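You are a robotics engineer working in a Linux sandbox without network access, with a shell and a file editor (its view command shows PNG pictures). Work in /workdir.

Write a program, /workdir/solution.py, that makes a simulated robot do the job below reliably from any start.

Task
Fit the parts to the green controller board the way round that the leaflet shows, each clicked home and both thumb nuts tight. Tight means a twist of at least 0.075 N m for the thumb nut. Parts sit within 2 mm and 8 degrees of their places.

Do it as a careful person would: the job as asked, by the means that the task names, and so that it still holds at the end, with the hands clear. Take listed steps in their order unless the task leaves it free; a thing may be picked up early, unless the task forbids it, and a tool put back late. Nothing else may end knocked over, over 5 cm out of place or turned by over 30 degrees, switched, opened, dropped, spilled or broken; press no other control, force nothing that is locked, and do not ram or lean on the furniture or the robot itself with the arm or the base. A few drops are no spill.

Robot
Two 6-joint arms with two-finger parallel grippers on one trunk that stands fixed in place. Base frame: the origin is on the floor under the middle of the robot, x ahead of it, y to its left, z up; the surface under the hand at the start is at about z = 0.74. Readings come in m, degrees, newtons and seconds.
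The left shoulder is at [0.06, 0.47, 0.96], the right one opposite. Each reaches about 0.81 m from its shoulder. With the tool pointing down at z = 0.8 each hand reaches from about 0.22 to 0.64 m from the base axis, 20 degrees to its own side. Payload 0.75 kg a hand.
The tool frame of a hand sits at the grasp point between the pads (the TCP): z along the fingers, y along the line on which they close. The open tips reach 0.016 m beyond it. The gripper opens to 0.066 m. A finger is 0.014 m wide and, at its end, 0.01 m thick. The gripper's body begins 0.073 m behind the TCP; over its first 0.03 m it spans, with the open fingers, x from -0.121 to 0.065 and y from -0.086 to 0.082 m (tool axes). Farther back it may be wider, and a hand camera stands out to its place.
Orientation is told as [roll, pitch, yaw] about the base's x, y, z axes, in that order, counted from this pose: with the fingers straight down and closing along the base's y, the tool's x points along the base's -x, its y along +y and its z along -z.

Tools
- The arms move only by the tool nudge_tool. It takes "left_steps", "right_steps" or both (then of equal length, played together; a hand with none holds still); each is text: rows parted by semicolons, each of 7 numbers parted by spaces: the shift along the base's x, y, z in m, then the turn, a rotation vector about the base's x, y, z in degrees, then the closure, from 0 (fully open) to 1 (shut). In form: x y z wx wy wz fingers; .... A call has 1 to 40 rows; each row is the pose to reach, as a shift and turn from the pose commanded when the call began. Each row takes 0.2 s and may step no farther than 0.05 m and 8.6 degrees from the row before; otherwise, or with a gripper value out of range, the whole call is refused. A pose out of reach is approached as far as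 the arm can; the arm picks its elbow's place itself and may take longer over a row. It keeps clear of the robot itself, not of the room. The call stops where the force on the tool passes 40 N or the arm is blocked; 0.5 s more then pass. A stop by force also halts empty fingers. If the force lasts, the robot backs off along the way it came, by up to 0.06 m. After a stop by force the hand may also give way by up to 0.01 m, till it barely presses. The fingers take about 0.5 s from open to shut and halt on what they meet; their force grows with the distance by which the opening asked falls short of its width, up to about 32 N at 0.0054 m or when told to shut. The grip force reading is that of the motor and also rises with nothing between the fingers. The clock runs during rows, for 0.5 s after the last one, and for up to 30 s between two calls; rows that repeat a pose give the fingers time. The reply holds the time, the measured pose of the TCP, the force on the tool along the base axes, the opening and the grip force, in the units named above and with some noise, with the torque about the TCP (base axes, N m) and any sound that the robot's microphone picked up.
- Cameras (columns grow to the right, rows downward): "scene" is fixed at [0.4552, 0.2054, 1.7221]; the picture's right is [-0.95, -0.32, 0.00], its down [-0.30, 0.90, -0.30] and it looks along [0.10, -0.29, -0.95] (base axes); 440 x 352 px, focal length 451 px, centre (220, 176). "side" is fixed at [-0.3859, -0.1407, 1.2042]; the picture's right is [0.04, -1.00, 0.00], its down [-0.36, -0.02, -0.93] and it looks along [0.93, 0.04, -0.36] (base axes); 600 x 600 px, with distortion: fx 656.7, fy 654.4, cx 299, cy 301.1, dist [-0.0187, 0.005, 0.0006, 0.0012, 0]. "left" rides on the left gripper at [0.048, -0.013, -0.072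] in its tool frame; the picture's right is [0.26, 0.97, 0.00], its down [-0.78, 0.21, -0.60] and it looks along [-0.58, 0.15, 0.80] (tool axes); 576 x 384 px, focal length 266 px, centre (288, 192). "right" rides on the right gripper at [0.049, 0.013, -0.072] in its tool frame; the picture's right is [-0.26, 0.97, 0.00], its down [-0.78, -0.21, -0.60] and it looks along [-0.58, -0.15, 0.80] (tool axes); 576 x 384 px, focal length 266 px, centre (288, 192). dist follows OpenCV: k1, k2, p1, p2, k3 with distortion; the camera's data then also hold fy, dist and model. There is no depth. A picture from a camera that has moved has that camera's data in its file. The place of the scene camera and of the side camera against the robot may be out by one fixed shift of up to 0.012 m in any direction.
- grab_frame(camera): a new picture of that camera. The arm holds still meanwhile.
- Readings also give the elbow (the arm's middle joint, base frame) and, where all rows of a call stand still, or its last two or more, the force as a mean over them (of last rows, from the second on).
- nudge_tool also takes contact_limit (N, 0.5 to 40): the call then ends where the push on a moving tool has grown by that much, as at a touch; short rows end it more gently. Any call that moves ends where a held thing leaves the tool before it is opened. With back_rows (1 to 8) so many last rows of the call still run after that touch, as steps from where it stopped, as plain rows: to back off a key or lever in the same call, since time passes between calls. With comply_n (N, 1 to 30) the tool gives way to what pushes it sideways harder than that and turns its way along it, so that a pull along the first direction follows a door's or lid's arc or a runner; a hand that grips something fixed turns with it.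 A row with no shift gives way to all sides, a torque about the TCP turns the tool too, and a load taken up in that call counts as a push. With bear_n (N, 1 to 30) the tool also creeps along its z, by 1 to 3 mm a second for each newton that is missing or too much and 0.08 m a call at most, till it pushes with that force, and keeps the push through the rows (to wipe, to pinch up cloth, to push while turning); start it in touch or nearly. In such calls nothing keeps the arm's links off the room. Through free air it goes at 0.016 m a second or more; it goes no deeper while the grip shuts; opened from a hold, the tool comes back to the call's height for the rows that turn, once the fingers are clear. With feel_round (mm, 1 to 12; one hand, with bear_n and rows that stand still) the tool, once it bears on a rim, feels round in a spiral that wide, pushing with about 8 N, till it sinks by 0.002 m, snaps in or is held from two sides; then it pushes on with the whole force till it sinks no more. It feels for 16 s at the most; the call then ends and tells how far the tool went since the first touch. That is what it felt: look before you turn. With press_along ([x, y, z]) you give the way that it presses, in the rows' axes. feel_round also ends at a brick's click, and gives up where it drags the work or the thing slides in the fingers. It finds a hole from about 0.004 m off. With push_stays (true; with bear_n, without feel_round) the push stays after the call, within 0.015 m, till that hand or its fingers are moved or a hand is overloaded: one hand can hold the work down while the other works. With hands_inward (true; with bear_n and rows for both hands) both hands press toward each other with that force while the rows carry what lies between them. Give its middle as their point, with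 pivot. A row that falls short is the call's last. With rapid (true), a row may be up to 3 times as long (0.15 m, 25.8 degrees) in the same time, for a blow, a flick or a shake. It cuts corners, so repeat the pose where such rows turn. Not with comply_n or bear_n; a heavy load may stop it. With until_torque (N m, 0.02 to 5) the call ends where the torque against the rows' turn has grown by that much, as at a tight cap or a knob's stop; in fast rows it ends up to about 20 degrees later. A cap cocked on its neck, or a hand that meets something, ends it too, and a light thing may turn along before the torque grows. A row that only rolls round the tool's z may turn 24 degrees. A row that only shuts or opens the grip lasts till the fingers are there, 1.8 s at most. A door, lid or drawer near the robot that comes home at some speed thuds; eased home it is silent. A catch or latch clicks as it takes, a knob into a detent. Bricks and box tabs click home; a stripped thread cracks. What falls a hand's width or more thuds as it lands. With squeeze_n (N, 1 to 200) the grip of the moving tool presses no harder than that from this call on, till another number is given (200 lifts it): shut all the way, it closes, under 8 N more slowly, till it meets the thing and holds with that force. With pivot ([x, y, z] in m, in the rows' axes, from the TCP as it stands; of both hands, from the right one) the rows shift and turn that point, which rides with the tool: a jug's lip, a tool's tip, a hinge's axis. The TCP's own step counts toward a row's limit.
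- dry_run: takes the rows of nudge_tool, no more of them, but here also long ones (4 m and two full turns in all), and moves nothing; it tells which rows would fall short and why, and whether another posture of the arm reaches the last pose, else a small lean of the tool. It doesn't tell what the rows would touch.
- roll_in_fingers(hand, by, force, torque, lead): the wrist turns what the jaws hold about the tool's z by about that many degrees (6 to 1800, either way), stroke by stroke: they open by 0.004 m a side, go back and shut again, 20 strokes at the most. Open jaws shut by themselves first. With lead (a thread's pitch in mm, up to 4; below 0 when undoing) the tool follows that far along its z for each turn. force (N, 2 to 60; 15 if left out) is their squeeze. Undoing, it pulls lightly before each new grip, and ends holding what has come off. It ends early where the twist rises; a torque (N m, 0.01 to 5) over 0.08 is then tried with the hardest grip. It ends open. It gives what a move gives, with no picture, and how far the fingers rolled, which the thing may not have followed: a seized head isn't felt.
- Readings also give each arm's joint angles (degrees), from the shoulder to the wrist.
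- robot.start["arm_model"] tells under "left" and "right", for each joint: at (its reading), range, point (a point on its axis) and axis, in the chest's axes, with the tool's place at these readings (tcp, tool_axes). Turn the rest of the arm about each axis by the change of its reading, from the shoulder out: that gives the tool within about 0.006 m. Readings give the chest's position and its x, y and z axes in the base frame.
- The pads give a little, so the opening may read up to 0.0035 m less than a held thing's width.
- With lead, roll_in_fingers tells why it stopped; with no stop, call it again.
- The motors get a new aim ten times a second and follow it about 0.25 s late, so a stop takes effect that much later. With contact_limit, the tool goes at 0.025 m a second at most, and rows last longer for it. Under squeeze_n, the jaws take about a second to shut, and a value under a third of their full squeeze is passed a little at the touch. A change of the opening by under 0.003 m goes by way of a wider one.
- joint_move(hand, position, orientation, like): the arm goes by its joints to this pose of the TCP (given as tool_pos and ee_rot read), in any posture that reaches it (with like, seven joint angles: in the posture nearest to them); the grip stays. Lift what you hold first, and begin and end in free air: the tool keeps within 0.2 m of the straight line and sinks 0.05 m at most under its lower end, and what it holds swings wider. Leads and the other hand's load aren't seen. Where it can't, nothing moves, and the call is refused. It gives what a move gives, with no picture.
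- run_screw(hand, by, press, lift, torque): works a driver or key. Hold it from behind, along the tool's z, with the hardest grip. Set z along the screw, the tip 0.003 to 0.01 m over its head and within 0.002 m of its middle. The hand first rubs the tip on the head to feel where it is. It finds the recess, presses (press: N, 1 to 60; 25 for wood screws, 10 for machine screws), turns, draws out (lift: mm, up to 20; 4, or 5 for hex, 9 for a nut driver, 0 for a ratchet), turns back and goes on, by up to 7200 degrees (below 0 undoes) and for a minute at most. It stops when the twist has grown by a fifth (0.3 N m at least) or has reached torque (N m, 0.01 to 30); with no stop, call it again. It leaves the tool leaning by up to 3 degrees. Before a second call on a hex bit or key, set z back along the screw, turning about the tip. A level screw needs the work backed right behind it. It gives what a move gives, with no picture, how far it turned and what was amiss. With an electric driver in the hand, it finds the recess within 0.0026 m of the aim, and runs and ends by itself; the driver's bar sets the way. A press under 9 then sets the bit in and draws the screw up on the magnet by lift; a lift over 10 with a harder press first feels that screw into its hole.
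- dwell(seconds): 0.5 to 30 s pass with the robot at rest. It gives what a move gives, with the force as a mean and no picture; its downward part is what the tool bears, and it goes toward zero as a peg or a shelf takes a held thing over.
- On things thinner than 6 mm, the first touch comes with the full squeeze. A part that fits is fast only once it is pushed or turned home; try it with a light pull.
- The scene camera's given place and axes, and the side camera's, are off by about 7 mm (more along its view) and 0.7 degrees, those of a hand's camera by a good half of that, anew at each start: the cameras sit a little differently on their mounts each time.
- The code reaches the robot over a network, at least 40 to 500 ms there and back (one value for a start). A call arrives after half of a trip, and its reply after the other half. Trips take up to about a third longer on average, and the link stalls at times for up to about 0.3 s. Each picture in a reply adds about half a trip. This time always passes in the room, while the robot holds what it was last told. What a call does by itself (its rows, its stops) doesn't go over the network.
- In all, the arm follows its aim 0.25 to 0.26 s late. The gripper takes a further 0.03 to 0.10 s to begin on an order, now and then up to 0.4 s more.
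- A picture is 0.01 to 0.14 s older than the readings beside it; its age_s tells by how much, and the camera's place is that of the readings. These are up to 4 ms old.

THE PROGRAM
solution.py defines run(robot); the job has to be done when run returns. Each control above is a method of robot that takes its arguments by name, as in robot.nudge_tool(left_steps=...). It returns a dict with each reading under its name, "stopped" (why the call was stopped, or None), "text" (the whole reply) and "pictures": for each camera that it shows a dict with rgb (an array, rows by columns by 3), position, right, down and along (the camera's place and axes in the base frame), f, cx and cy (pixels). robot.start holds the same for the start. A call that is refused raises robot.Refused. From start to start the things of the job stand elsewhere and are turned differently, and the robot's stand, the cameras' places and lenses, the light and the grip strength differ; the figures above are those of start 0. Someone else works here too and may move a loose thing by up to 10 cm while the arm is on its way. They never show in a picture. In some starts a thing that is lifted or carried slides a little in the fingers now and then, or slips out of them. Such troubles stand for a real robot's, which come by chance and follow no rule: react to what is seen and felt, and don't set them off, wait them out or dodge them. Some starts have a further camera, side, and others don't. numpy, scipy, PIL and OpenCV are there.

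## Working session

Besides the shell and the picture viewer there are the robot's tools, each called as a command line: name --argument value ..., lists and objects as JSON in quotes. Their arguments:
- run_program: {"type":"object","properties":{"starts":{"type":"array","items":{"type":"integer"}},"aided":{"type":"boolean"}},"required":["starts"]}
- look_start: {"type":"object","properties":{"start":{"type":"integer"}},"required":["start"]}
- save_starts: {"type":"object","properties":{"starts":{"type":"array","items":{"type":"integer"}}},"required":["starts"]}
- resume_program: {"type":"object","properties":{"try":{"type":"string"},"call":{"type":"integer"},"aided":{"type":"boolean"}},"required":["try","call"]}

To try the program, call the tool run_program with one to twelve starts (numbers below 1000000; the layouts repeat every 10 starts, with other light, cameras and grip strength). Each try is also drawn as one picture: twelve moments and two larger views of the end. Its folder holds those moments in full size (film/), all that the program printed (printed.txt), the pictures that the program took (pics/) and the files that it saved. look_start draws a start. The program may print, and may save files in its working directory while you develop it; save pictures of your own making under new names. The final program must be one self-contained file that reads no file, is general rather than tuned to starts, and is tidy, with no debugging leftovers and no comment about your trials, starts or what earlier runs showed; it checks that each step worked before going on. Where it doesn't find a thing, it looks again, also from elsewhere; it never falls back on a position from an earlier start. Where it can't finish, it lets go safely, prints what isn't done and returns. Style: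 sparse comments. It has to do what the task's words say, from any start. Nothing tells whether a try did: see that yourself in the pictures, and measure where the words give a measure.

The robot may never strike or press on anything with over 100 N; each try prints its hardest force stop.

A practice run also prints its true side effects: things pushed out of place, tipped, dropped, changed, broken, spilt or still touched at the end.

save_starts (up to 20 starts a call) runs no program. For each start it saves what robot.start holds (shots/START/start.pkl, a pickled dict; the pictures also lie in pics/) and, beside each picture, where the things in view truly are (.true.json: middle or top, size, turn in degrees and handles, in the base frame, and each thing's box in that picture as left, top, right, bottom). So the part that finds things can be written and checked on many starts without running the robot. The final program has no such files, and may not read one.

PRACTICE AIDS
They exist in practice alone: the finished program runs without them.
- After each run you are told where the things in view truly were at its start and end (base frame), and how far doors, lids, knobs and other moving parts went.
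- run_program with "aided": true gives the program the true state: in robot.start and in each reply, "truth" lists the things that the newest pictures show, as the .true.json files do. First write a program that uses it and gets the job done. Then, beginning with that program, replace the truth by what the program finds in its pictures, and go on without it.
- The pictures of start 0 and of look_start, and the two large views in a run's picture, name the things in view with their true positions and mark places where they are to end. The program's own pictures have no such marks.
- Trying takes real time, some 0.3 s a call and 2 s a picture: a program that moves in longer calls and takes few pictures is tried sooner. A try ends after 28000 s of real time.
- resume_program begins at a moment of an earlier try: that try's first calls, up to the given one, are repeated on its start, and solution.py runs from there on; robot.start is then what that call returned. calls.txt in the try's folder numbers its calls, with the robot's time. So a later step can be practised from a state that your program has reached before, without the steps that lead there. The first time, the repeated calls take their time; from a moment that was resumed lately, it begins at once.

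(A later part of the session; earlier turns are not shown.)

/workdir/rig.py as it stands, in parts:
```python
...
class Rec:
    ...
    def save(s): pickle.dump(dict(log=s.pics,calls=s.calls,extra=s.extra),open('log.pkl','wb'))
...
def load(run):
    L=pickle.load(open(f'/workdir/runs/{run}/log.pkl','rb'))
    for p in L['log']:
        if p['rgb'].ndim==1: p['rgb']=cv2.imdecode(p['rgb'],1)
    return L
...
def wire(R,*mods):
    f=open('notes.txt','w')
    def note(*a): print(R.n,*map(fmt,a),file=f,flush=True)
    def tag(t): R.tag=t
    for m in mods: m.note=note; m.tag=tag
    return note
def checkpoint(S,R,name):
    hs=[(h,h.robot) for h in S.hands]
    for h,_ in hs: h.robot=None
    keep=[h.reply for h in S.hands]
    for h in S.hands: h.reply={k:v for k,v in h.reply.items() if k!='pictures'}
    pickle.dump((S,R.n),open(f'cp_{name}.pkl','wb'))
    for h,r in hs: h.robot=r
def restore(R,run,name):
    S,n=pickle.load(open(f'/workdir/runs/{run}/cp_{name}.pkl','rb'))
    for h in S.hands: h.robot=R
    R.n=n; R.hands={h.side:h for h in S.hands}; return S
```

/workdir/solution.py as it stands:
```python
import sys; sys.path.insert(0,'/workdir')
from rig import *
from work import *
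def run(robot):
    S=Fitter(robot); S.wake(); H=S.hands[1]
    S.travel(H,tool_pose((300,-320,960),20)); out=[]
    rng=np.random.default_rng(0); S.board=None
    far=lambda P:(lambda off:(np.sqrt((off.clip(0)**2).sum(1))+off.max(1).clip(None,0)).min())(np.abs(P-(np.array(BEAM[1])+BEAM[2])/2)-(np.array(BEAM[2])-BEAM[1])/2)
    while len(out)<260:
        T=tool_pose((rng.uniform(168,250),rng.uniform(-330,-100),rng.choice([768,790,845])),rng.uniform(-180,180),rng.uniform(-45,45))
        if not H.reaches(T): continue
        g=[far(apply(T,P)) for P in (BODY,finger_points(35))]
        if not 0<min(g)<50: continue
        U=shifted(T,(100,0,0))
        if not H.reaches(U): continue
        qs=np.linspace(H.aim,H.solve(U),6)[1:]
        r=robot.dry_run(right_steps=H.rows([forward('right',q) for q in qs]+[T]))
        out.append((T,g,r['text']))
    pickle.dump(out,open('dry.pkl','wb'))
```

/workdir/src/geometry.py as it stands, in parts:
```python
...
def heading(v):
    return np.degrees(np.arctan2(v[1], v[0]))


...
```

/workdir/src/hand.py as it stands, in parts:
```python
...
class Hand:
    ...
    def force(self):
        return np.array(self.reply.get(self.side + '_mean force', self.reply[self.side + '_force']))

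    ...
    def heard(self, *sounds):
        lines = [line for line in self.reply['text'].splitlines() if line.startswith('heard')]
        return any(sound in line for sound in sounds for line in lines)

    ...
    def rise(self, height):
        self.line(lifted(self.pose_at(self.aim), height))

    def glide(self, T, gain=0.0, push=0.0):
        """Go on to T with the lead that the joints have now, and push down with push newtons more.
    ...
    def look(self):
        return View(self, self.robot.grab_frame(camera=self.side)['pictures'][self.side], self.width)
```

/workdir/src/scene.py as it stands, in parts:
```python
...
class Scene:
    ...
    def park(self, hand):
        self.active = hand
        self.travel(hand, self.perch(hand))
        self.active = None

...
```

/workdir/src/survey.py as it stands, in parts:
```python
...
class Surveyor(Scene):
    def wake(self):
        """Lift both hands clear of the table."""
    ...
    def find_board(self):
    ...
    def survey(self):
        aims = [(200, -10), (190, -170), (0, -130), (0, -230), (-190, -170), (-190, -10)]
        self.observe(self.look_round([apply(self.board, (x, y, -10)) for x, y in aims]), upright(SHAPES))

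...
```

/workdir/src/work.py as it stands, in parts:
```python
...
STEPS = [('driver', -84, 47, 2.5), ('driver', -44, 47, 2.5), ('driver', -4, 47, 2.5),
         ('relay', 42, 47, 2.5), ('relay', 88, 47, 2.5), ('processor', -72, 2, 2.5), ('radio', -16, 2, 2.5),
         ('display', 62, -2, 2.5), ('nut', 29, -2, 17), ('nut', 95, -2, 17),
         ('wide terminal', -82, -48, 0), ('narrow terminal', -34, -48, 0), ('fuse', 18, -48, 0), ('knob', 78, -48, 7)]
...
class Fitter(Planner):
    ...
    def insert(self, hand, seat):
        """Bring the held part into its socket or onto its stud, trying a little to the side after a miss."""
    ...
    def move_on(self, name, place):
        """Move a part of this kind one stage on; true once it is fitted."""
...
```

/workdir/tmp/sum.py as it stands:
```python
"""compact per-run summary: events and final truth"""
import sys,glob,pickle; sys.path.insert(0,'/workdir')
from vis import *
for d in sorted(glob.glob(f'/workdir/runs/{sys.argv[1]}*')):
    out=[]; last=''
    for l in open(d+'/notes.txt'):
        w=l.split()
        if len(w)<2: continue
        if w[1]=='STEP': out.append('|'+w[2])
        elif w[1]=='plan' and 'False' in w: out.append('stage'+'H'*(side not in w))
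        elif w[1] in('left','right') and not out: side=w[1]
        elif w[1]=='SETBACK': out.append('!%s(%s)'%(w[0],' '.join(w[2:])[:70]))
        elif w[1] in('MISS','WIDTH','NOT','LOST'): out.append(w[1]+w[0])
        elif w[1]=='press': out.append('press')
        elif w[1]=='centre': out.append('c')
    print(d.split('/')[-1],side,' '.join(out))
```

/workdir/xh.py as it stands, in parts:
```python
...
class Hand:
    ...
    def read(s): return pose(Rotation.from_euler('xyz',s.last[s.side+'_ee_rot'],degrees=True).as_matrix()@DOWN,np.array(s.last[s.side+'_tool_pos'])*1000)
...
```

```bash
cd /workdir
python - <<'E'
import glob,re
import numpy as np
tot={}
for d in sorted(glob.glob('/workdir/runs/0[12]*')):
    try: lines=open(d+'/notes.txt').read().split('\n')
    except: continue
    name=None;k=0;out=[];n=0
    for l in lines:
        w=l.split()
        if len(w)>2 and w[1]=='plan': name=w[2]; k=0
        if len(w)>2 and w[1]=='hand' and '[' in l:
            v=np.array(l.split('[')[1].split(']')[0].split(),float)[:3]; k+=1
            if k==2: n+=1
            if k>=2 and np.linalg.norm(v)>1.1: out.append('%s#%d %.1f (%s)'%(name,k,np.linalg.norm(v),w[3]))
    if n: print(d[-11:],n,out)
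E
```

```text
014_start20 17 ['driver#2 8.6 (0.62)', 'driver#2 2.7 (0.52)', 'driver#3 1.8 (0.53)', 'driver#2 1.8 (0.47)', 'driver#2 1.1 (0.54)', 'driver#2 3.8 (0.54)', 'driver#3 3.3 (0.49)', 'relay#3 1.1 (0.82)', 'relay#3 2.5 (0.82)', 'processor#2 2.3 (0.57)', 'processor#2 4.3 (0.48)', 'processor#2 3.1 (0.65)', 'processor#3 3.4 (0.56)', 'radio#2 1.4 (0.56)', 'radio#3 1.9 (0.50)', 'display#2 1.7 (0.77)', 'wide#2 2.0 (0.66)', 'wide#3 2.0 (0.67)', 'narrow#2 2.0 (0.45)', 'narrow#3 13.9 (0.48)', 'fuse#2 1.9 (0.60)', 'fuse#2 2.5 (0.59)', 'fuse#3 1.7 (0.62)', 'knob#2 8.5 (0.67)', 'knob#3 7.5 (0.60)']
014_start21 17 ['driver#2 2.1 (0.61)', 'driver#2 4.7 (0.52)', 'driver#2 4.6 (0.37)', 'driver#3 4.3 (0.32)', 'driver#2 3.1 (0.47)', 'driver#2 2.5 (0.53)', 'driver#3 2.1 (0.55)', 'relay#2 2.1 (0.75)', 'relay#3 3.0 (0.74)', 'relay#3 1.5 (0.86)', 'processor#2 2.0 (0.61)', 'radio#2 2.1 (0.47)', 'radio#2 2.7 (0.51)', 'radio#3 3.0 (0.53)', 'display#3 1.3 (0.75)', 'wide#2 2.5 (0.71)', 'wide#2 2.4 (0.61)', 'wide#3 1.5 (0.64)', 'fuse#2 3.8 (0.48)', 'fuse#3 4.0 (0.63)', 'knob#3 1.9 (0.63)']
014_start24 13 ['driver#2 1.8 (0.49)', 'driver#3 1.2 (0.51)', 'driver#2 2.8 (0.52)', 'driver#3 3.0 (0.49)', 'driver#2 1.5 (0.45)', 'driver#3 1.4 (0.49)', 'relay#2 1.5 (0.81)', 'relay#3 1.3 (0.80)', 'relay#2 1.3 (0.77)', 'processor#3 1.2 (0.68)', 'radio#2 2.6 (0.69)', 'radio#3 1.6 (0.67)', 'display#2 2.2 (0.77)', 'display#3 1.9 (0.71)', 'wide#2 1.4 (0.61)', 'narrow#3 3.0 (0.30)', 'fuse#2 2.4 (0.49)', 'fuse#3 2.0 (0.52)', 'knob#2 2.6 (0.37)', 'knob#3 3.1 (0.50)']
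014_start27 11 ['driver#2 3.8 (0.38)', 'driver#2 4.1 (0.58)', 'driver#3 3.9 (0.55)', 'driver#2 4.2 (0.57)', 'driver#3 2.9 (0.55)', 'relay#2 3.0 (0.79)', 'relay#3 2.9 (0.84)', 'relay#2 2.0 (0.74)', 'relay#3 2.5 (0.79)', 'processor#2 3.0 (0.71)', 'processor#3 4.0 (0.58)', 'radio#3 2.3 (0.63)', 'display#2 4.3 (0.85)', 'display#3 3.9 (0.69)', 'wide#2 2.2 (0.54)', 'narrow#2 2.2 (0.51)', 'narrow#3 1.9 (0.49)', 'fuse#2 2.1 (0.52)']
020_start21 8 []
021_start21 1 []
023_start21 1 []
024_start21 1 []
025_start32 14 ['relay#2 3.0 (0.85)']
025_start33 12 []
025_start35 4 ['driver#2 1.9 (0.51)']
025_start36 14 ['display#2 1.5 (0.56)']
025_start37 5 []
025_start38 15 []
```

```bash
cd /workdir; grep STEP runs/025_start37/notes.txt; grep -E "STEP (8|9)" runs/025_start32/notes.txt;  cat > tmp/sol_res.py <<'E'
import sys; sys.path.insert(0,'/workdir')
from rig import *
import work
from work import *
RUN,FIRST,LAST='025_start37',4,9
def push(self, hand, T, force):
    for more in (0, 5, 5, 5, 5, 5, 5, 5):
        hand.glide(T, push=more)
        snapped=hand.heard('snap', 'click')
        work.note('   ', more, (hand.tool - T)[:3, 3] @ self.board[:3, :3], hand.force[2], snapped)
        if snapped: return True
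        if hand.load and hand.load.name=='relay':
            hand.look(); work.note([(t['centre'],t['yaw'],t['tilt']) for t in hand.robot.truth if 'relay' in t['name'] and t['centre'][1]<0.14])
        if hand.force[2] > (30 if hand.load and hand.load.name=='relay' else force): break
    return False
Fitter.push=push
def main(R):
    note=wire(R,work)
    S=restore(R,RUN,FIRST); R.extra['board']=S.board; R.extra['main']=S.main.side; note(S.main.side)
    for k,(name,*place) in list(enumerate(STEPS))[FIRST:LAST+1]:
        checkpoint(S,R,k); note('STEP',k,name)
        for attempt in range(3):
            try:
                if S.move_on(name,place): break
            except Setback as e:
                note('SETBACK',e); H=S.active
                if H.load: return
                H.rise(30)
    S.park(S.active)
def run(robot):
    R=Rec(robot)
    try: main(R)
    finally: R.save()
E
cp tmp/sol_res.py solution.py
```

```text
54 STEP 0 driver
93 STEP 1 driver
124 STEP 2 driver
165 STEP 3 relay
195 STEP 4 relay
396 STEP 8 nut
422 STEP 9 nut
```

resume_program --try "025_start37" --call 195 --aided true

```text
start 37: the program ran to its end; ended at 402 s after 79 calls; force stops 2, the hardest at 55 N; side effects: ctl relay1 is still touched; ctl relay2 is still touched; ctl relay1 does not stay where it was left; picture: runs/027_start37/film.png
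truly, at the start (base frame, m): driver module middle [0.335, 0.351, 0.751], turned -75.0 degrees; driver module middle [0.308, 0.491, 0.751], turned 144.0 degrees; driver module middle [0.306, 0.228, 0.751], turned -169.0 degrees; plug-in relay middle [0.367, 0.165, 0.755], turned -47.0 degrees; plug-in relay middle [0.379, 0.231, 0.755], turned -110.0 degrees; processor module middle [0.441, 0.433, 0.747], turned -24.0 degrees; radio module middle [0.347, 0.286, 0.751], turned -98.0 degrees; wide terminal block middle [0.422, 0.071, 0.751], turned 99.0 degrees; narrow terminal block middle [0.307, 0.186, 0.751], turned 85.0 degrees; cartridge fuse middle [0.363, 0.024, 0.751], turned -94.0 degrees; display module middle [0.53, 0.474, 0.748], turned -57.0 degrees; thumb nut middle [0.372, 0.34, 0.746], turned -3.0 degrees; thumb nut middle [0.467, -0.061, 0.746], turned -40.0 degrees; push-on knob middle [0.308, 0.115, 0.748], turned -8.0 degrees; brown mailer left inner wall middle [0.385, -0.263, 0.741], turned to -0.0 degrees (shut 90.0, open 0.0); brown mailer left wall top middle [0.385, -0.292, 0.741], turned to -0.0 degrees (shut 90.0, open 0.0)
truly, at the end (base frame, m): driver module middle [0.276, 0.304, 0.751], turned -100.0 degrees; driver module middle [0.336, 0.338, 0.75], turned -119.0 degrees; driver module middle [0.57, 0.286, 0.775], turned -90.0 degrees; plug-in relay middle [0.58, 0.114, 0.796], turned -89.0 degrees; plug-in relay middle [0.568, 0.141, 0.78], turned -113.0 degrees; processor module middle [0.441, 0.433, 0.747], turned -24.0 degrees; radio module middle [0.347, 0.286, 0.751], turned -98.0 degrees; wide terminal block middle [0.422, 0.071, 0.751], turned 99.0 degrees; narrow terminal block middle [0.307, 0.186, 0.751], turned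 85.0 degrees; cartridge fuse middle [0.363, 0.024, 0.751], turned -94.0 degrees; display module middle [0.53, 0.474, 0.748], turned -57.0 degrees; thumb nut middle [0.372, 0.34, 0.746], turned -1.0 degrees; thumb nut middle [0.467, -0.061, 0.746], turned -40.0 degrees; push-on knob middle [0.308, 0.115, 0.748], turned -8.0 degrees; controller leaflet middle [0.739, 0.301, 0.873], turned -93.0 degrees; brown mailer left front ear middle [0.314, -0.333, 0.741], turned to -0.0 degrees (shut 90.0, open 0.0)
truly, parts that move: brown mailer left inner wall turns from 90 (shut) to 0 (open) degrees: -0 at the start, -0 to -0 on the way, -0 at the end; brown mailer left wall top turns from 90 (shut) to 0 (open) degrees: -0 at the start, -0 to -0 on the way, -0 at the end; brown mailer left front ear turns from 90 (shut) to 0 (open) degrees: -0 at the start, -0 to -0 on the way, -0 at the end; brown mailer front wall turns from 90 (shut) to 0 (open) degrees: 0 at the start, 0 to 0 on the way, 0 at the end; brown mailer left outer wall turns from 90 (shut) to 0 (open) degrees: -0 at the start, -0 to -0 on the way, -0 at the end
```

```bash
cd /workdir; cut -c1-130 runs/027_start37/notes.txt | head -70
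```

```text
195 left
195 STEP 4 relay
199 inspect relay 438 0.75 [-0.4 -0.1 -0.0]
199 plan relay left True 1.05 18 [370.9 157.6 755.5]
204   sight 696 0.79 [0.5 -0.7 0.3]
213   down [-0.3 0.9 -1.2]
214   sight 741 0.73 [-0.1 -1.3 -0.7]
215   width -0.90 [0.3 0.7 0.9 -0.1 -0.0 -0.0]
216   hand 599 0.68 [-0.3 0.0 0.1]
219   hand 569 0.71 [-0.1 0.0 -0.2]
219   board 34 [-0.0 1.1 -0.5 0.3 0.4 0.0]
233   over [-3.4 0.8 -8.5]
234     in [0.7 4.3 17.2] 14
235     0 [0.4 6.3 17.2] 16 False
236 [([0.578, 0.113, 0.797], -89.0, 2)]
237     5 [-0.0 6.6 17.0] 18 False
238 [([0.578, 0.114, 0.796], -89.0, 2)]
239     5 [-0.4 6.0 16.9] 22 False
240 [([0.578, 0.114, 0.796], -89.0, 2)]
241     5 [-0.5 5.9 16.9] 25 False
242 [([0.578, 0.114, 0.796], -89.0, 2)]
243     5 [-0.4 5.3 17.0] 28 False
244 [([0.577, 0.113, 0.796], -89.0, 2)]
245     5 [-0.6 4.9 16.9] 34 False
246 [([0.577, 0.113, 0.796], -89.0, 2)]
246 MISS
249   hand 578 0.76 [0.0 0.0 0.1]
249   board 31 [0.5 0.1 -1.3 0.2 0.4 -0.0]
263   over [-3.7 0.5 -8.9]
264     in [0.2 4.9 17.3] 16
265     0 [0.5 6.0 17.4] 17 False
266 [([0.577, 0.113, 0.796], -89.0, 2)]
267     5 [-0.6 8.4 17.1] 20 False
268 [([0.58, 0.114, 0.796], -89.0, 2)]
269     5 [-1.0 8.1 17.0] 23 False
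270 [([0.579, 0.114, 0.796], -89.0, 2)]
271     5 [-1.2 7.5 16.9] 26 False
272 [([0.579, 0.114, 0.795], -89.0, 2)]
274 SETBACK the arm stopped short: stopped in row 3 (left hand): the force on the tool passed its limit at 40 N (the readings are 
```

```bash
cd /workdir
cat > tmp/sol_sub.py <<'E'
import sys; sys.path.insert(0,'/workdir')
from rig import *
import work
from work import *
SUBSET=[3,4,7,8,9]
def push(self, hand, T, force):
    for more in (0, 5, 5, 5, 5, 5, 5, 5):
        hand.glide(T, push=more)
        snapped=hand.heard('snap', 'click')
        work.note('   ', more, (hand.tool - T)[:3, 3] @ self.board[:3, :3], hand.force[2], snapped)
        if snapped: return True
        relay=hand.load and hand.load.name=='relay'
        if relay:
            hand.look(); work.note([(t['centre'],t['yaw'],t['tilt']) for t in hand.robot.truth if 'relay' in t['name'] and t['centre'][2]>0.77])
        if hand.force[2] > (29 if relay and (hand.tool - T)[2, 3]<6.3 else force): break
    return False
Fitter.push=push
def main(R):
    note=wire(R,work)
    S=Fitter(R); R.hands={h.side:h for h in S.hands}
    R.tag='find'; S.wake(); S.find_board(); A=S.main
    note(A.side,A.offsets,A.mount_shift,S.board[:3,3],heading(S.board[:3,0])); R.extra['board']=S.board; R.extra['main']=A.side
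    R.tag='survey'; S.survey(); note(' '.join('%s:%d'%(p.name[:3],p.score) for p in S.loose))
    for k in SUBSET:
        name,*place=STEPS[k]
        checkpoint(S,R,k); note('STEP',k,name)
        for attempt in range(4):
            try:
                if S.move_on(name,place): break
            except Setback as e:
                note('SETBACK',e); H=S.active
                if H.load: return
                H.rise(30)
    S.park(S.active)
def run(robot):
    R=Rec(robot)
    try: main(R)
    finally: R.save()
E
cp tmp/sol_sub.py solution.py
```

```text
(no output)
```

run_program --starts '[35,37,32]' --aided true

```text
start 35: the program ran to its end; ended at 1174 s after 624 calls; force stops 0; side effects: none; picture: runs/028_start35/film.png
truly, at the start (base frame, m): driver module middle [0.383, 0.199, 0.751], turned -159.0 degrees; driver module middle [0.343, 0.503, 0.751], turned -146.0 degrees; driver module middle [0.298, 0.375, 0.751], turned -17.0 degrees; plug-in relay middle [0.444, -0.06, 0.755], turned 179.0 degrees; plug-in relay middle [0.412, -0.003, 0.755], turned 60.0 degrees; processor module middle [0.496, 0.451, 0.747], turned -124.0 degrees; radio module middle [0.385, 0.251, 0.751], turned 174.0 degrees; wide terminal block middle [0.397, 0.504, 0.751], turned -153.0 degrees; narrow terminal block middle [0.383, 0.384, 0.751], turned -75.0 degrees; cartridge fuse middle [0.388, 0.327, 0.751], turned 6.0 degrees; display module middle [0.394, 0.084, 0.748], turned -70.0 degrees; thumb nut middle [0.325, 0.25, 0.746], turned 82.0 degrees; thumb nut middle [0.49, 0.036, 0.746], turned 60.0 degrees; push-on knob middle [0.317, 0.208, 0.748], turned 177.0 degrees; brown mailer left inner wall middle [0.385, -0.263,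 0.741], turned to -0.0 degrees (shut 90.0, open 0.0); brown mailer left wall top middle [0.385, -0.292, 0.741], turned to -0.0 degrees (shut 90.0, open 0.0)
truly, at the end (base frame, m): driver module middle [0.383, 0.199, 0.751], turned -159.0 degrees; driver module middle [0.343, 0.503, 0.751], turned -146.0 degrees; driver module middle [0.298, 0.375, 0.751], turned -17.0 degrees; plug-in relay middle [0.572, 0.162, 0.781], turned -88.0 degrees; plug-in relay middle [0.57, 0.115, 0.78], turned -90.0 degrees; processor module middle [0.496, 0.451, 0.747], turned -124.0 degrees; radio module middle [0.385, 0.251, 0.751], turned 174.0 degrees; wide terminal block middle [0.397, 0.504, 0.751], turned -153.0 degrees; narrow terminal block middle [0.383, 0.384, 0.751], turned -75.0 degrees; cartridge fuse middle [0.388, 0.327, 0.751], turned 6.0 degrees; display module middle [0.521, 0.141, 0.772], turned -90.0 degrees; thumb nut middle [0.543, 0.215, 0.771], turned -180.0 degrees; thumb nut middle [0.521, 0.108, 0.781], turned 150.0 degrees; push-on knob middle [0.317, 0.208, 0.748], turned 177.0 degrees; brown mailer left front ear middle [0.314, -0.333, 0.741], turned to -0.0 degrees (shut 90.0, open 0.0); brown mailer front wall middle [0.313, -0.427, 0.741], turned to 0.0 degrees (shut 90.0, open 0.0)
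truly, parts that move: brown mailer left inner wall turns from 90 (shut) to 0 (open) degrees: -0 at the start, -0 to -0 on the way, -0 at the end; brown mailer left wall top turns from 90 (shut) to 0 (open) degrees: -0 at the start, -0 to -0 on the way, -0 at the end; brown mailer left front ear turns from 90 (shut) to 0 (open) degrees: -0 at the start, -0 to -0 on the way, -0 at the end; brown mailer front wall turns from 90 (shut) to 0 (open) degrees: 0 at the start, 0 to 0 on the way, 0 at the end; brown mailer left outer wall turns from 90 (shut) to 0 (open) degrees: -0 at the start, -0 to -0 on the way, -0 at the end

start 37: the program ran to its end; ended at 648 s after 428 calls; force stops 0; side effects: none; picture: runs/028_start37/film.png
truly, at the start (base frame, m): driver module middle [0.335, 0.351, 0.751], turned -75.0 degrees; driver module middle [0.308, 0.491, 0.751], turned 144.0 degrees; driver module middle [0.306, 0.228, 0.751], turned -169.0 degrees; plug-in relay middle [0.367, 0.165, 0.755], turned -47.0 degrees; plug-in relay middle [0.379, 0.231, 0.755], turned -110.0 degrees; processor module middle [0.441, 0.433, 0.747], turned -24.0 degrees; radio module middle [0.347, 0.286, 0.751], turned -98.0 degrees; wide terminal block middle [0.422, 0.071, 0.751], turned 99.0 degrees; narrow terminal block middle [0.307, 0.186, 0.751], turned 85.0 degrees; cartridge fuse middle [0.363, 0.024, 0.751], turned -94.0 degrees; display module middle [0.53, 0.474, 0.748], turned -57.0 degrees; thumb nut middle [0.372, 0.34, 0.746], turned -3.0 degrees; thumb nut middle [0.467, -0.061, 0.746], turned -40.0 degrees; push-on knob middle [0.308, 0.115, 0.748], turned -8.0 degrees; brown mailer left inner wall middle [0.385, -0.263, 0.741], turned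 to -0.0 degrees (shut 90.0, open 0.0); brown mailer left wall top middle [0.385, -0.292, 0.741], turned to -0.0 degrees (shut 90.0, open 0.0)
truly, at the end (base frame, m): driver module middle [0.335, 0.351, 0.751], turned -75.0 degrees; driver module middle [0.308, 0.491, 0.751], turned 144.0 degrees; driver module middle [0.306, 0.228, 0.751], turned -169.0 degrees; plug-in relay middle [0.57, 0.115, 0.78], turned -90.0 degrees; plug-in relay middle [0.57, 0.161, 0.78], turned -90.0 degrees; processor module middle [0.441, 0.433, 0.747], turned -24.0 degrees; radio module middle [0.347, 0.286, 0.751], turned -98.0 degrees; wide terminal block middle [0.422, 0.071, 0.751], turned 99.0 degrees; narrow terminal block middle [0.307, 0.186, 0.751], turned 85.0 degrees; cartridge fuse middle [0.363, 0.024, 0.751], turned -94.0 degrees; display module middle [0.521, 0.141, 0.773], turned -90.0 degrees; thumb nut middle [0.521, 0.174, 0.781], turned -15.0 degrees; thumb nut middle [0.467, -0.061, 0.746], turned -40.0 degrees; push-on knob middle [0.308, 0.115, 0.748], turned -8.0 degrees; brown mailer left front ear middle [0.314, -0.333, 0.741], turned to -0.0 degrees (shut 90.0, open 0.0); brown mailer front wall middle [0.313, -0.427, 0.741], turned to 0.0 degrees (shut 90.0, open 0.0)
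truly, parts that move: brown mailer left inner wall turns from 90 (shut) to 0 (open) degrees: -0 at the start, -0 to -0 on the way, -0 at the end; brown mailer left wall top turns from 90 (shut) to 0 (open) degrees: -0 at the start, -0 to -0 on the way, -0 at the end; brown mailer left front ear turns from 90 (shut) to 0 (open) degrees: -0 at the start, -0 to -0 on the way, -0 at the end; brown mailer front wall turns from 90 (shut) to 0 (open) degrees: 0 at the start, 0 to 0 on the way, 0 at the end; brown mailer left outer wall turns from 90 (shut) to 0 (open) degrees: -0 at the start, -0 to -0 on the way, -0 at the end

start 32: the program ran to its end; ended at 1054 s after 540 calls; force stops 0; side effects: none; picture: runs/028_start32/film.png
truly, at the start (base frame, m): driver module middle [0.37, -0.098, 0.751], turned 178.0 degrees; driver module middle [0.674, -0.132, 0.751], turned 91.0 degrees; driver module middle [0.599, -0.089, 0.751], turned -16.0 degrees; plug-in relay middle [0.314, -0.152, 0.755], turned 119.0 degrees; plug-in relay middle [0.284, -0.251, 0.755], turned -22.0 degrees; processor module middle [0.57, 0.089, 0.747], turned -102.0 degrees; radio module middle [0.259, -0.127, 0.751], turned -111.0 degrees; wide terminal block middle [0.321, -0.463, 0.751], turned -18.0 degrees; narrow terminal block middle [0.373, -0.044, 0.751], turned 159.0 degrees; cartridge fuse middle [0.47, 0.037, 0.751], turned 101.0 degrees; display module middle [0.447, -0.1, 0.748], turned 146.0 degrees; thumb nut middle [0.55, -0.036, 0.746], turned 66.0 degrees; thumb nut middle [0.579, 0.008, 0.746], turned -136.0 degrees; push-on knob middle [0.372, -0.336, 0.748], turned 85.0 degrees; controller leaflet middle [0.589, -0.477, 0.873], turned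 -141.0 degrees
truly, at the end (base frame, m): driver module middle [0.37, -0.098, 0.751], turned 178.0 degrees; driver module middle [0.674, -0.132, 0.751], turned 91.0 degrees; driver module middle [0.599, -0.089, 0.751], turned -16.0 degrees; plug-in relay middle [0.484, -0.323, 0.78], turned -136.0 degrees; plug-in relay middle [0.516, -0.29, 0.78], turned -136.0 degrees; processor module middle [0.57, 0.089, 0.747], turned -102.0 degrees; radio module middle [0.259, -0.127, 0.751], turned -111.0 degrees; wide terminal block middle [0.321, -0.463, 0.751], turned -18.0 degrees; narrow terminal block middle [0.373, -0.044, 0.751], turned 159.0 degrees; cartridge fuse middle [0.47, 0.037, 0.751], turned 101.0 degrees; display module middle [0.467, -0.269, 0.773], turned -135.0 degrees; thumb nut middle [0.444, -0.292, 0.781], turned -15.0 degrees; thumb nut middle [0.491, -0.246, 0.781], turned 159.0 degrees; push-on knob middle [0.372, -0.336, 0.748], turned 85.0 degrees; controller leaflet middle [0.589, -0.477, 0.873], turned -141.0 degrees
```

```bash
cd /workdir; python tmp/sum.py 028; for s in 35 37; do awk '/STEP 3/,/STEP 7/' runs/028_start$s/notes.txt | grep -vE "sight|hand|inspect|down" | awk '{ $1=""; printf "%s |", $0} END{print ""}' | cut -c1-2600; done; for s in 32 37; do echo; awk '/STEP 8/,0' runs/028_start$s/notes.txt | grep -vE "sight|inspect" | awk '{ $1=""; printf "%s |", $0} END{print ""}' | cut -c1-4000; done
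```

```text
028_start32 right |3 |4 |7 |8 !152(the nut is not where it was) stage c NOT293 |9 stage c c c NOT538
028_start35 left |3 MISS113 press press NOT182 |4 stage |7 |8 MISS334 MISS348 MISS362 MISS376 c c c c c NOT499 |9 c NOT622
028_start37 left |3 |4 MISS127 MISS141 |7 |8 c c c |9 stage !366(the nut is not where it was) stage !390(the fingers did not get round the nut) stage !405(the nut is not where it was) stage !425(the nut is not where it was)
 STEP 3 relay | plan relay left True 1.82 30 [444.6 -59.2 755.5] | width -1.30 [-0.0 -0.1 0.6 -0.1 -0.2 0.1] | board 25 [-0.5 -0.4 0.1 0.2 0.2 0.1] | over [1.0 -0.8 1.9] | in [1.8 0.7 4.7] 5.20 | 0 [1.8 0.9 4.4] 8.40 False | [([0.573, 0.159, 0.785], -91.0, 1)] | 5 [1.8 1.1 4.3] 11 False | [([0.573, 0.159, 0.785], -91.0, 1)] | 5 [1.8 1.3 4.1] 14 False | [([0.573, 0.159, 0.785], -91.0, 1)] | 5 [1.7 1.6 3.8] 17 False | [([0.573, 0.16, 0.784], -91.0, 1)] | 5 [1.6 1.5 3.8] 18 False | [([0.573, 0.16, 0.784], -91.0, 1)] | 5 [1.5 1.4 3.6] 24 False | [([0.573, 0.16, 0.784], -91.0, 1)] | 5 [1.6 1.4 3.3] 28 False | [([0.573, 0.16, 0.784], -91.0, 1)] | 5 [1.6 1.0 2.9] 30 False | [([0.573, 0.16, 0.784], -91.0, 1)] | MISS | board 25 [-0.5 -0.5 0.1 0.2 0.2 0.1] | over [-0.8 -0.7 -0.4] | in [-0.5 0.7 4.7] 4.30 | 0 [-0.5 0.8 4.4] 9.50 False | [([0.573, 0.162, 0.785], -90.0, 1)] | 5 [-0.5 1.1 3.8] 12 False | [([0.573, 0.162, 0.785], -90.0, 2)] | 5 [-0.6 1.3 3.7] 14 False | [([0.573, 0.162, 0.784], -90.0, 2)] | 5 [-0.6 1.3 3.5] 18 False | [([0.573, 0.162, 0.784], -90.0, 2)] | 5 [-0.8 1.3 3.4] 20 False | [([0.573, 0.162, 0.784], -90.0, 1)] | 5 [-0.6 1.2 3.1] 24 False | [([0.573, 0.162, 0.784], -90.0, 1)] | 5 [-0.7 1.0 2.8] 26 False | [([0.573, 0.162, 0.784], -90.0, 1)] | 5 [-0.6 0.7 2.6] 30 False | [([0.572, 0.162, 0.784], -89.0, 2)] | press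 6.22 [0.1 -0.5 -0.0] | 0 [-0.1 0.7 4.6] 9.60 False | 5 [-0.0 1.0 4.4] 13 False | 5 [-0.2 1.1 4.2] 16 False | 5 [0.2 -0.1 3.7] 19 False | 5 [-0.0 -0.8 3.2] 23 False | 5 [-0.1 -1.2 2.4] 27 False | press 6.22 [-0.6 0.3 0.1] | 0 [0.9 2.0 1.3] 6.90 False | 5 [0.8 1.8 0.8] 9.10 False | 5 [0.6 1.9 -0.1] 14 False | 5 [0.5 1.7 -0.1] 11 False | 5 [0.6 1.7 -0.3] 19 False | 5 [0.5 1.4 -0.3] 19 False | 5 [0.3 1.3 -0.4] 22 False | 5 [0.3 1.1 -0.4] 25 False | NOT HOME relay | STEP 4 relay | plan relay left False 7.56 6.00 [412.4 -3.0 755.5] | width -1.00 [-1.3 0.0 -0.1 -0.0 -0.4 0.0] | plan relay left True 1.07 18 [457.0 386.9 755.5] | width -1.50 [-0.1 -0.1 0.5 -0.0 0.0 -0.0] | board 36 [0.1 -0.1 -0.2 0.0 -0.2 -0.1] | over [-0.1 -0.2 0.2] | in [0.2 0.2 5.0] 5.60 | 0 [0.3 0.4 4.0] 11 False | [([0.572, 0.162, 0.781], -88.0, 6), ([0.571, 0.115, 0.785], -90.0, 1)] | 5 [0.1 -0.0 3.5] 14 False | [([0.572, 0.162, 0.781], -88.0, 6), ([0.571, 0.115, 0.784], -90.0, 1)] | 5 [0.1 -0.5 1.5] 12 False | [([0.572, 0.162, 0.781], -88.0, 6), ([0.57, 0.115, 0.782], -90.0, 1)] | 5 [0.1 -0.9 -0.8] 15 True | HOME relay | STEP 7 display |
 STEP 3 relay | plan relay left True 0.48 12 [384.3 223.1 755.5] | width -1.00 [0.5 0.3 0.6 -0.0 0.1 0.0] | board 51 [-0.3 0.2 -0.5 0.3 0.5 0.1] | over [0.1 0.5 -0.8] | in [-1.0 1.2 5.6] 6.20 | 0 [-1.0 1.0 4.8] 12 False | [([0.571, 0.161, 0.785], -90.0, 1)] | 5 [-1.1 0.5 3.8] 13 False | [([0.571, 0.161, 0.784], -90.0, 1)] | 5 [-1.3 -0.1 -0.1] 14 True | HOME relay | STEP 4 relay | plan relay left True 1.04 18 [371.4 157.7 755.5] | width -1.00 [-0.1 -0.0 0.5 0.2 -0.1 0.3] | board 43 [-0.2 0.5 -0.8 0.4 0.4 0.1] | over [0.0 0.1 0.4] | in [0.5 -0.1 6.0] 7.30 | 0 [0.5 0.3 5.9] 9.00 False | [([0.572, 0.113, 0.785], -90.0, 1), ([0.57, 0.161, 0.78], -90.0, 0)] | 5 [-0.1 0.8 5.3] 14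 False | [([0.572, 0.113, 0.784], -90.0, 1), ([0.57, 0.161, 0.78], -90.0, 0)] | 5 [-0.3 1.0 5.4] 16 False | [([0.573, 0.113, 0.784], -90.0, 1), ([0.57, 0.161, 0.78], -90.0, 0)] | 5 [-0.7 1.1 5.2] 20 False | [([0.573, 0.113, 0.784], -90.0, 1), ([0.57, 0.161, 0.78], -90.0, 0)] | 5 [-0.8 1.1 5.3] 24 False | [([0.573, 0.114, 0.784], -90.0, 1), ([0.57, 0.161, 0.78], -90.0, 0)] | 5 [-1.1 1.2 5.2] 26 False | [([0.573, 0.114, 0.784], -90.0, 1), ([0.57, 0.161, 0.78], -90.0, 0)] | 5 [-1.3 1.4 5.3] 29 False | [([0.573, 0.114, 0.784], -90.0, 1), ([0.57, 0.161, 0.78], -90.0, 0)] | 5 [-1.2 1.3 5.2] 27 False | [([0.573, 0.114, 0.784], -90.0, 1), ([0.57, 0.161, 0.78], -90.0, 0)] | MISS | board 40 [0.2 0.4 -1.0 0.3 0.4 0.0] | over [-0.0 0.6 -0.0] | in [1.2 0.9 7.2] 6.80 | 0 [1.6 1.8 7.2] 10 False | [([0.574, 0.112, 0.786], -90.0, 1), ([0.57, 0.161, 0.78], -90.0, 0)] | 5 [1.3 2.5 6.9] 15 False | [([0.574, 0.111, 0.786], -90.0, 2), ([0.57, 0.161, 0.78], -90.0, 0)] | 5 [1.0 2.6 7.0] 19 False | [([0.574, 0.111, 0.786], -90.0, 2), ([0.57, 0.161, 0.78], -90.0, 0)] | MISS | board 44 [0.2 0.2 -0.9 0.3 0.4 0.1] | over [-0.2 0.0 -0.9] | in [-1.3 0.5 6.5] 7.40 | 0 [-1.3 0.8 6.2] 12 False | [([0.571, 0.115, 0.785], -89.0, 1), ([0.57, 0.161, 0.78], -90.0, 0)] | 5 [-1.3 1.1 6.1] 14 False | [([0.571, 0.115, 0.784], -90.0, 1), ([0.57, 0.161, 0.78], -90.0, 0)] | 5 [-2.1 0.3 1.8] 16 True | HOME relay | STEP 7 display |

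 STEP 8 nut | SETBACK the nut is not where it was | plan nut right False 9.30 36 [583.2 1.9 746.5] | down [-0.2 -0.7 -0.3] | width -0.50 [0.3 -0.6 0.4 0.2 0.0 -0.2] | hand 192 0.41 [-0.9 0.0 0.7] | hand 192 0.47 [0.0 0.0 0.0] | set down [1.5 1.3 1.1] | plan nut right True 0.50 0.00 [373.2 -171.6 746.5] | down [0.0 -0.5 0.2] | width -1.10 [0.6 0.0 0.8 0.2 0.1 -0.3] | hand 192 0.36 [-0.6 0.0 0.0] | hand 192 0.43 [0.0 0.0 0.1] | board 29 [0.1 0.2 -0.0 0.1 -0.1 0.0] | over [0.5 0.3 0.6] | in [-0.0 0.2 0.1] 7.50 | on [-0.0 0.2 0.0] 9.60 | pull -0.29 -9.10 | pull -0.19 -15 | strokes 0.00 [26.8 38.0 84.3 1.8 57.6 0.7] -150 150 | centre [0.0 -0.6 -0.3] | grip 16 [-0.2 -0.0 -0.4] | 150 -0.01 | 300 0.06 | grip 16 [0.5 -0.1 -0.9] | 450 0.03 | 600 0.09 | grip 16 [-0.4 -0.2 -0.9] | 750 0.04 | 900 0.07 | grip 16 [-0.4 -0.1 -0.8] | 1050 -0.02 | 1200 0.05 | grip 16 [-0.1 -0.2 -1.1] | 1350 0.05 | 1500 0.05 | grip 16 [-0.1 -0.2 -1.3] | 1650 -0.04 | 1800 0.05 | grip 16 [-0.1 -0.1 -1.1] | 1950 0.06 | 2100 0.11 | grip 16 [-0.0 -0.1 -1.3] | 2250 0.03 | 2400 0.11 | grip 16 [0.0 -0.2 -1.0] | 2550 0.01 | 2700 0.01 | grip 16 [0.0 -0.1 -1.0] | 2850 0.01 | 3000 0.11 | grip 16 [0.3 -0.1 -0.6] | 3150 0.02 | 3300 0.02 | grip 16 [0.7 -0.2 -0.4] | 3450 0.07 | 3600 0.09 | NOT HOME nut | STEP 9 nut | plan nut right False 8.25 30 [528.2 17.8 746.5] | down [-0.3 -0.7 -2.6] | width -0.80 [0.5 -0.1 0.7 0.2 0.0 -0.1] | hand 208 0.50 [-0.1 0.0 0.1] | hand 207 0.57 [0.0 0.0 0.0] | set down [1.0 0.5 0.9] | plan nut right True 0.48 0.00 [373.2 -170.5 746.5] | down [-0.2 -0.5 0.5] | width -1.00 [0.1 -0.0 0.4 -0.0 0.0 -0.0] | hand 193 0.38 [-0.9 0.0 0.0] | hand 189 0.37 [-0.0 0.0 0.3] | board None [0.0 0.0 0.0 0.0 0.0 0.0] | over [0.0 -0.0 0.3] | in [-0.2 -0.2 -0.1] 8.80 | on [-0.3 -0.1 -0.1] 11 | pull -0.71 -8.70 |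 pull -0.61 -15 | strokes 0.00 [24.1 28.5 102.3 1.8 49.1 0.7] -150 150 | centre [0.7 0.4 0.7] | grip 16 [-1.1 0.2 -1.0] | 150 0.11 | 300 0.05 | grip 16 [-0.8 0.5 -1.1] | 450 0.02 | 600 0.06 | grip 16 [-0.6 0.2 -1.3] | 750 -0.03 | 900 0.05 | centre [0.3 0.0 0.3] | grip 15 [-0.2 0.2 -0.4] | 1050 -0.03 | 1200 0.03 | grip 16 [-0.3 0.4 -0.6] | 1350 0.00 | 1500 -0.02 | grip 16 [-0.3 0.5 -1.0] | 1650 0.00 | 1800 0.01 | centre [-0.3 0.0 0.7] | grip 16 [-0.0 0.3 -0.7] | 1950 -0.04 | 2100 0.13 | borne [5.0 9.0 16.0 5.0] 16 | grip 16 [0.2 0.1 -1.0] | 2250 0.15 | borne [0.0 7.0 13.0 15.0] 16 | grip 16 [0.5 0.2 -0.6] | 2400 0.12 | borne [1.0 10.0 8.0 2.0] 16 | grip 16 [0.2 0.3 -0.5] | 2550 0.10 | borne [0.0 11.0 11.0 7.0] 16 | grip 16 [0.9 0.1 -0.7] | 2700 0.12 | borne [2.0 6.0 16.0 0.0] 16 | grip 16 [0.6 0.1 -0.6] | 2850 0.14 | borne [6.0 7.0 15.0 5.0] 16 | grip 16 [0.3 0.2 -0.8] | 3000 0.09 | 3150 0.13 | borne [0.0 12.0 14.0 10.0] 16 | grip 16 [0.2 0.1 -0.7] | 3300 0.10 | borne [1.0 16.0 14.0 4.0] 16 | grip 16 [0.4 0.2 -1.0] | 3450 0.16 | borne [-1.0 6.0 12.0 7.0] 16 | grip 16 [0.5 0.1 -0.8] | 3600 0.15 | borne [-3.0 8.0 14.0 10.0] 16 | NOT HOME nut |

 STEP 8 nut | plan nut left True 0.49 0.00 [380.0 330.9 746.5] | down [1.3 -0.5 0.2] | width -1.10 [-0.9 1.3 0.3 -0.3 -0.3 -0.1] | hand 193 0.45 [-1.5 0.0 -0.0] | hand 188 0.37 [0.0 0.0 -0.4] | board 47 [0.3 -0.2 -0.6 0.5 -0.0 0.1] | over [-0.1 0.4 -0.3] | in [0.4 0.3 1.6] 9.10 | on [-0.9 0.9 -0.3] 9.00 | pull -0.38 -8.20 | pull -0.28 -13 | pull -0.17 -18 | strokes 0.00 [-33.5 52.3 57.1 3.3 73.2 1.3] -150 150 | centre [0.0 0.0 0.9] | grip 16 [0.5 0.1 -1.6] | 150 -0.02 | 300 -0.01 | centre [0.3 -0.7 0.7] | grip 16 [0.1 0.6 -1.1] | 451 0.04 | 601 0.05 | centre [-0.8 0.3 -0.7] | grip 16 [0.5 -0.2 0.0] | 751 0.06 | 901 -0.01 | grip 16 [0.3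 0.4 -0.0] | 1051 0.06 | 1201 0.05 | grip 16 [0.5 -0.5 -0.5] | 1351 0.05 | 1501 0.06 | grip 16 [0.6 -0.3 -0.2] | 1651 0.02 | 1801 0.09 | grip 16 [0.2 -0.0 -1.4] | 1951 0.08 | 2101 0.17 | borne [10.0 20.0 15.0 11.0] 16 | grip 16 [0.2 0.5 -1.0] | 2251 0.21 | borne [10.0 22.0 11.0 20.0] 16 | HOME nut | STEP 9 nut | plan nut left False 8.62 30 [464.9 -70.5 746.5] | down [-0.4 -0.5 0.2] | SETBACK the nut is not where it was | plan nut left False 8.62 30 [464.8 -70.6 746.5] | down [1.6 -2.7 3.5] | SETBACK the fingers did not get round the nut | plan nut left False 8.62 30 [465.0 -70.5 746.5] | down [-0.7 -0.2 -1.0] | SETBACK the nut is not where it was | plan nut left False 8.62 30 [464.8 -70.4 746.5] | down [0.3 -0.4 -0.2] | SETBACK the nut is not where it was |
```

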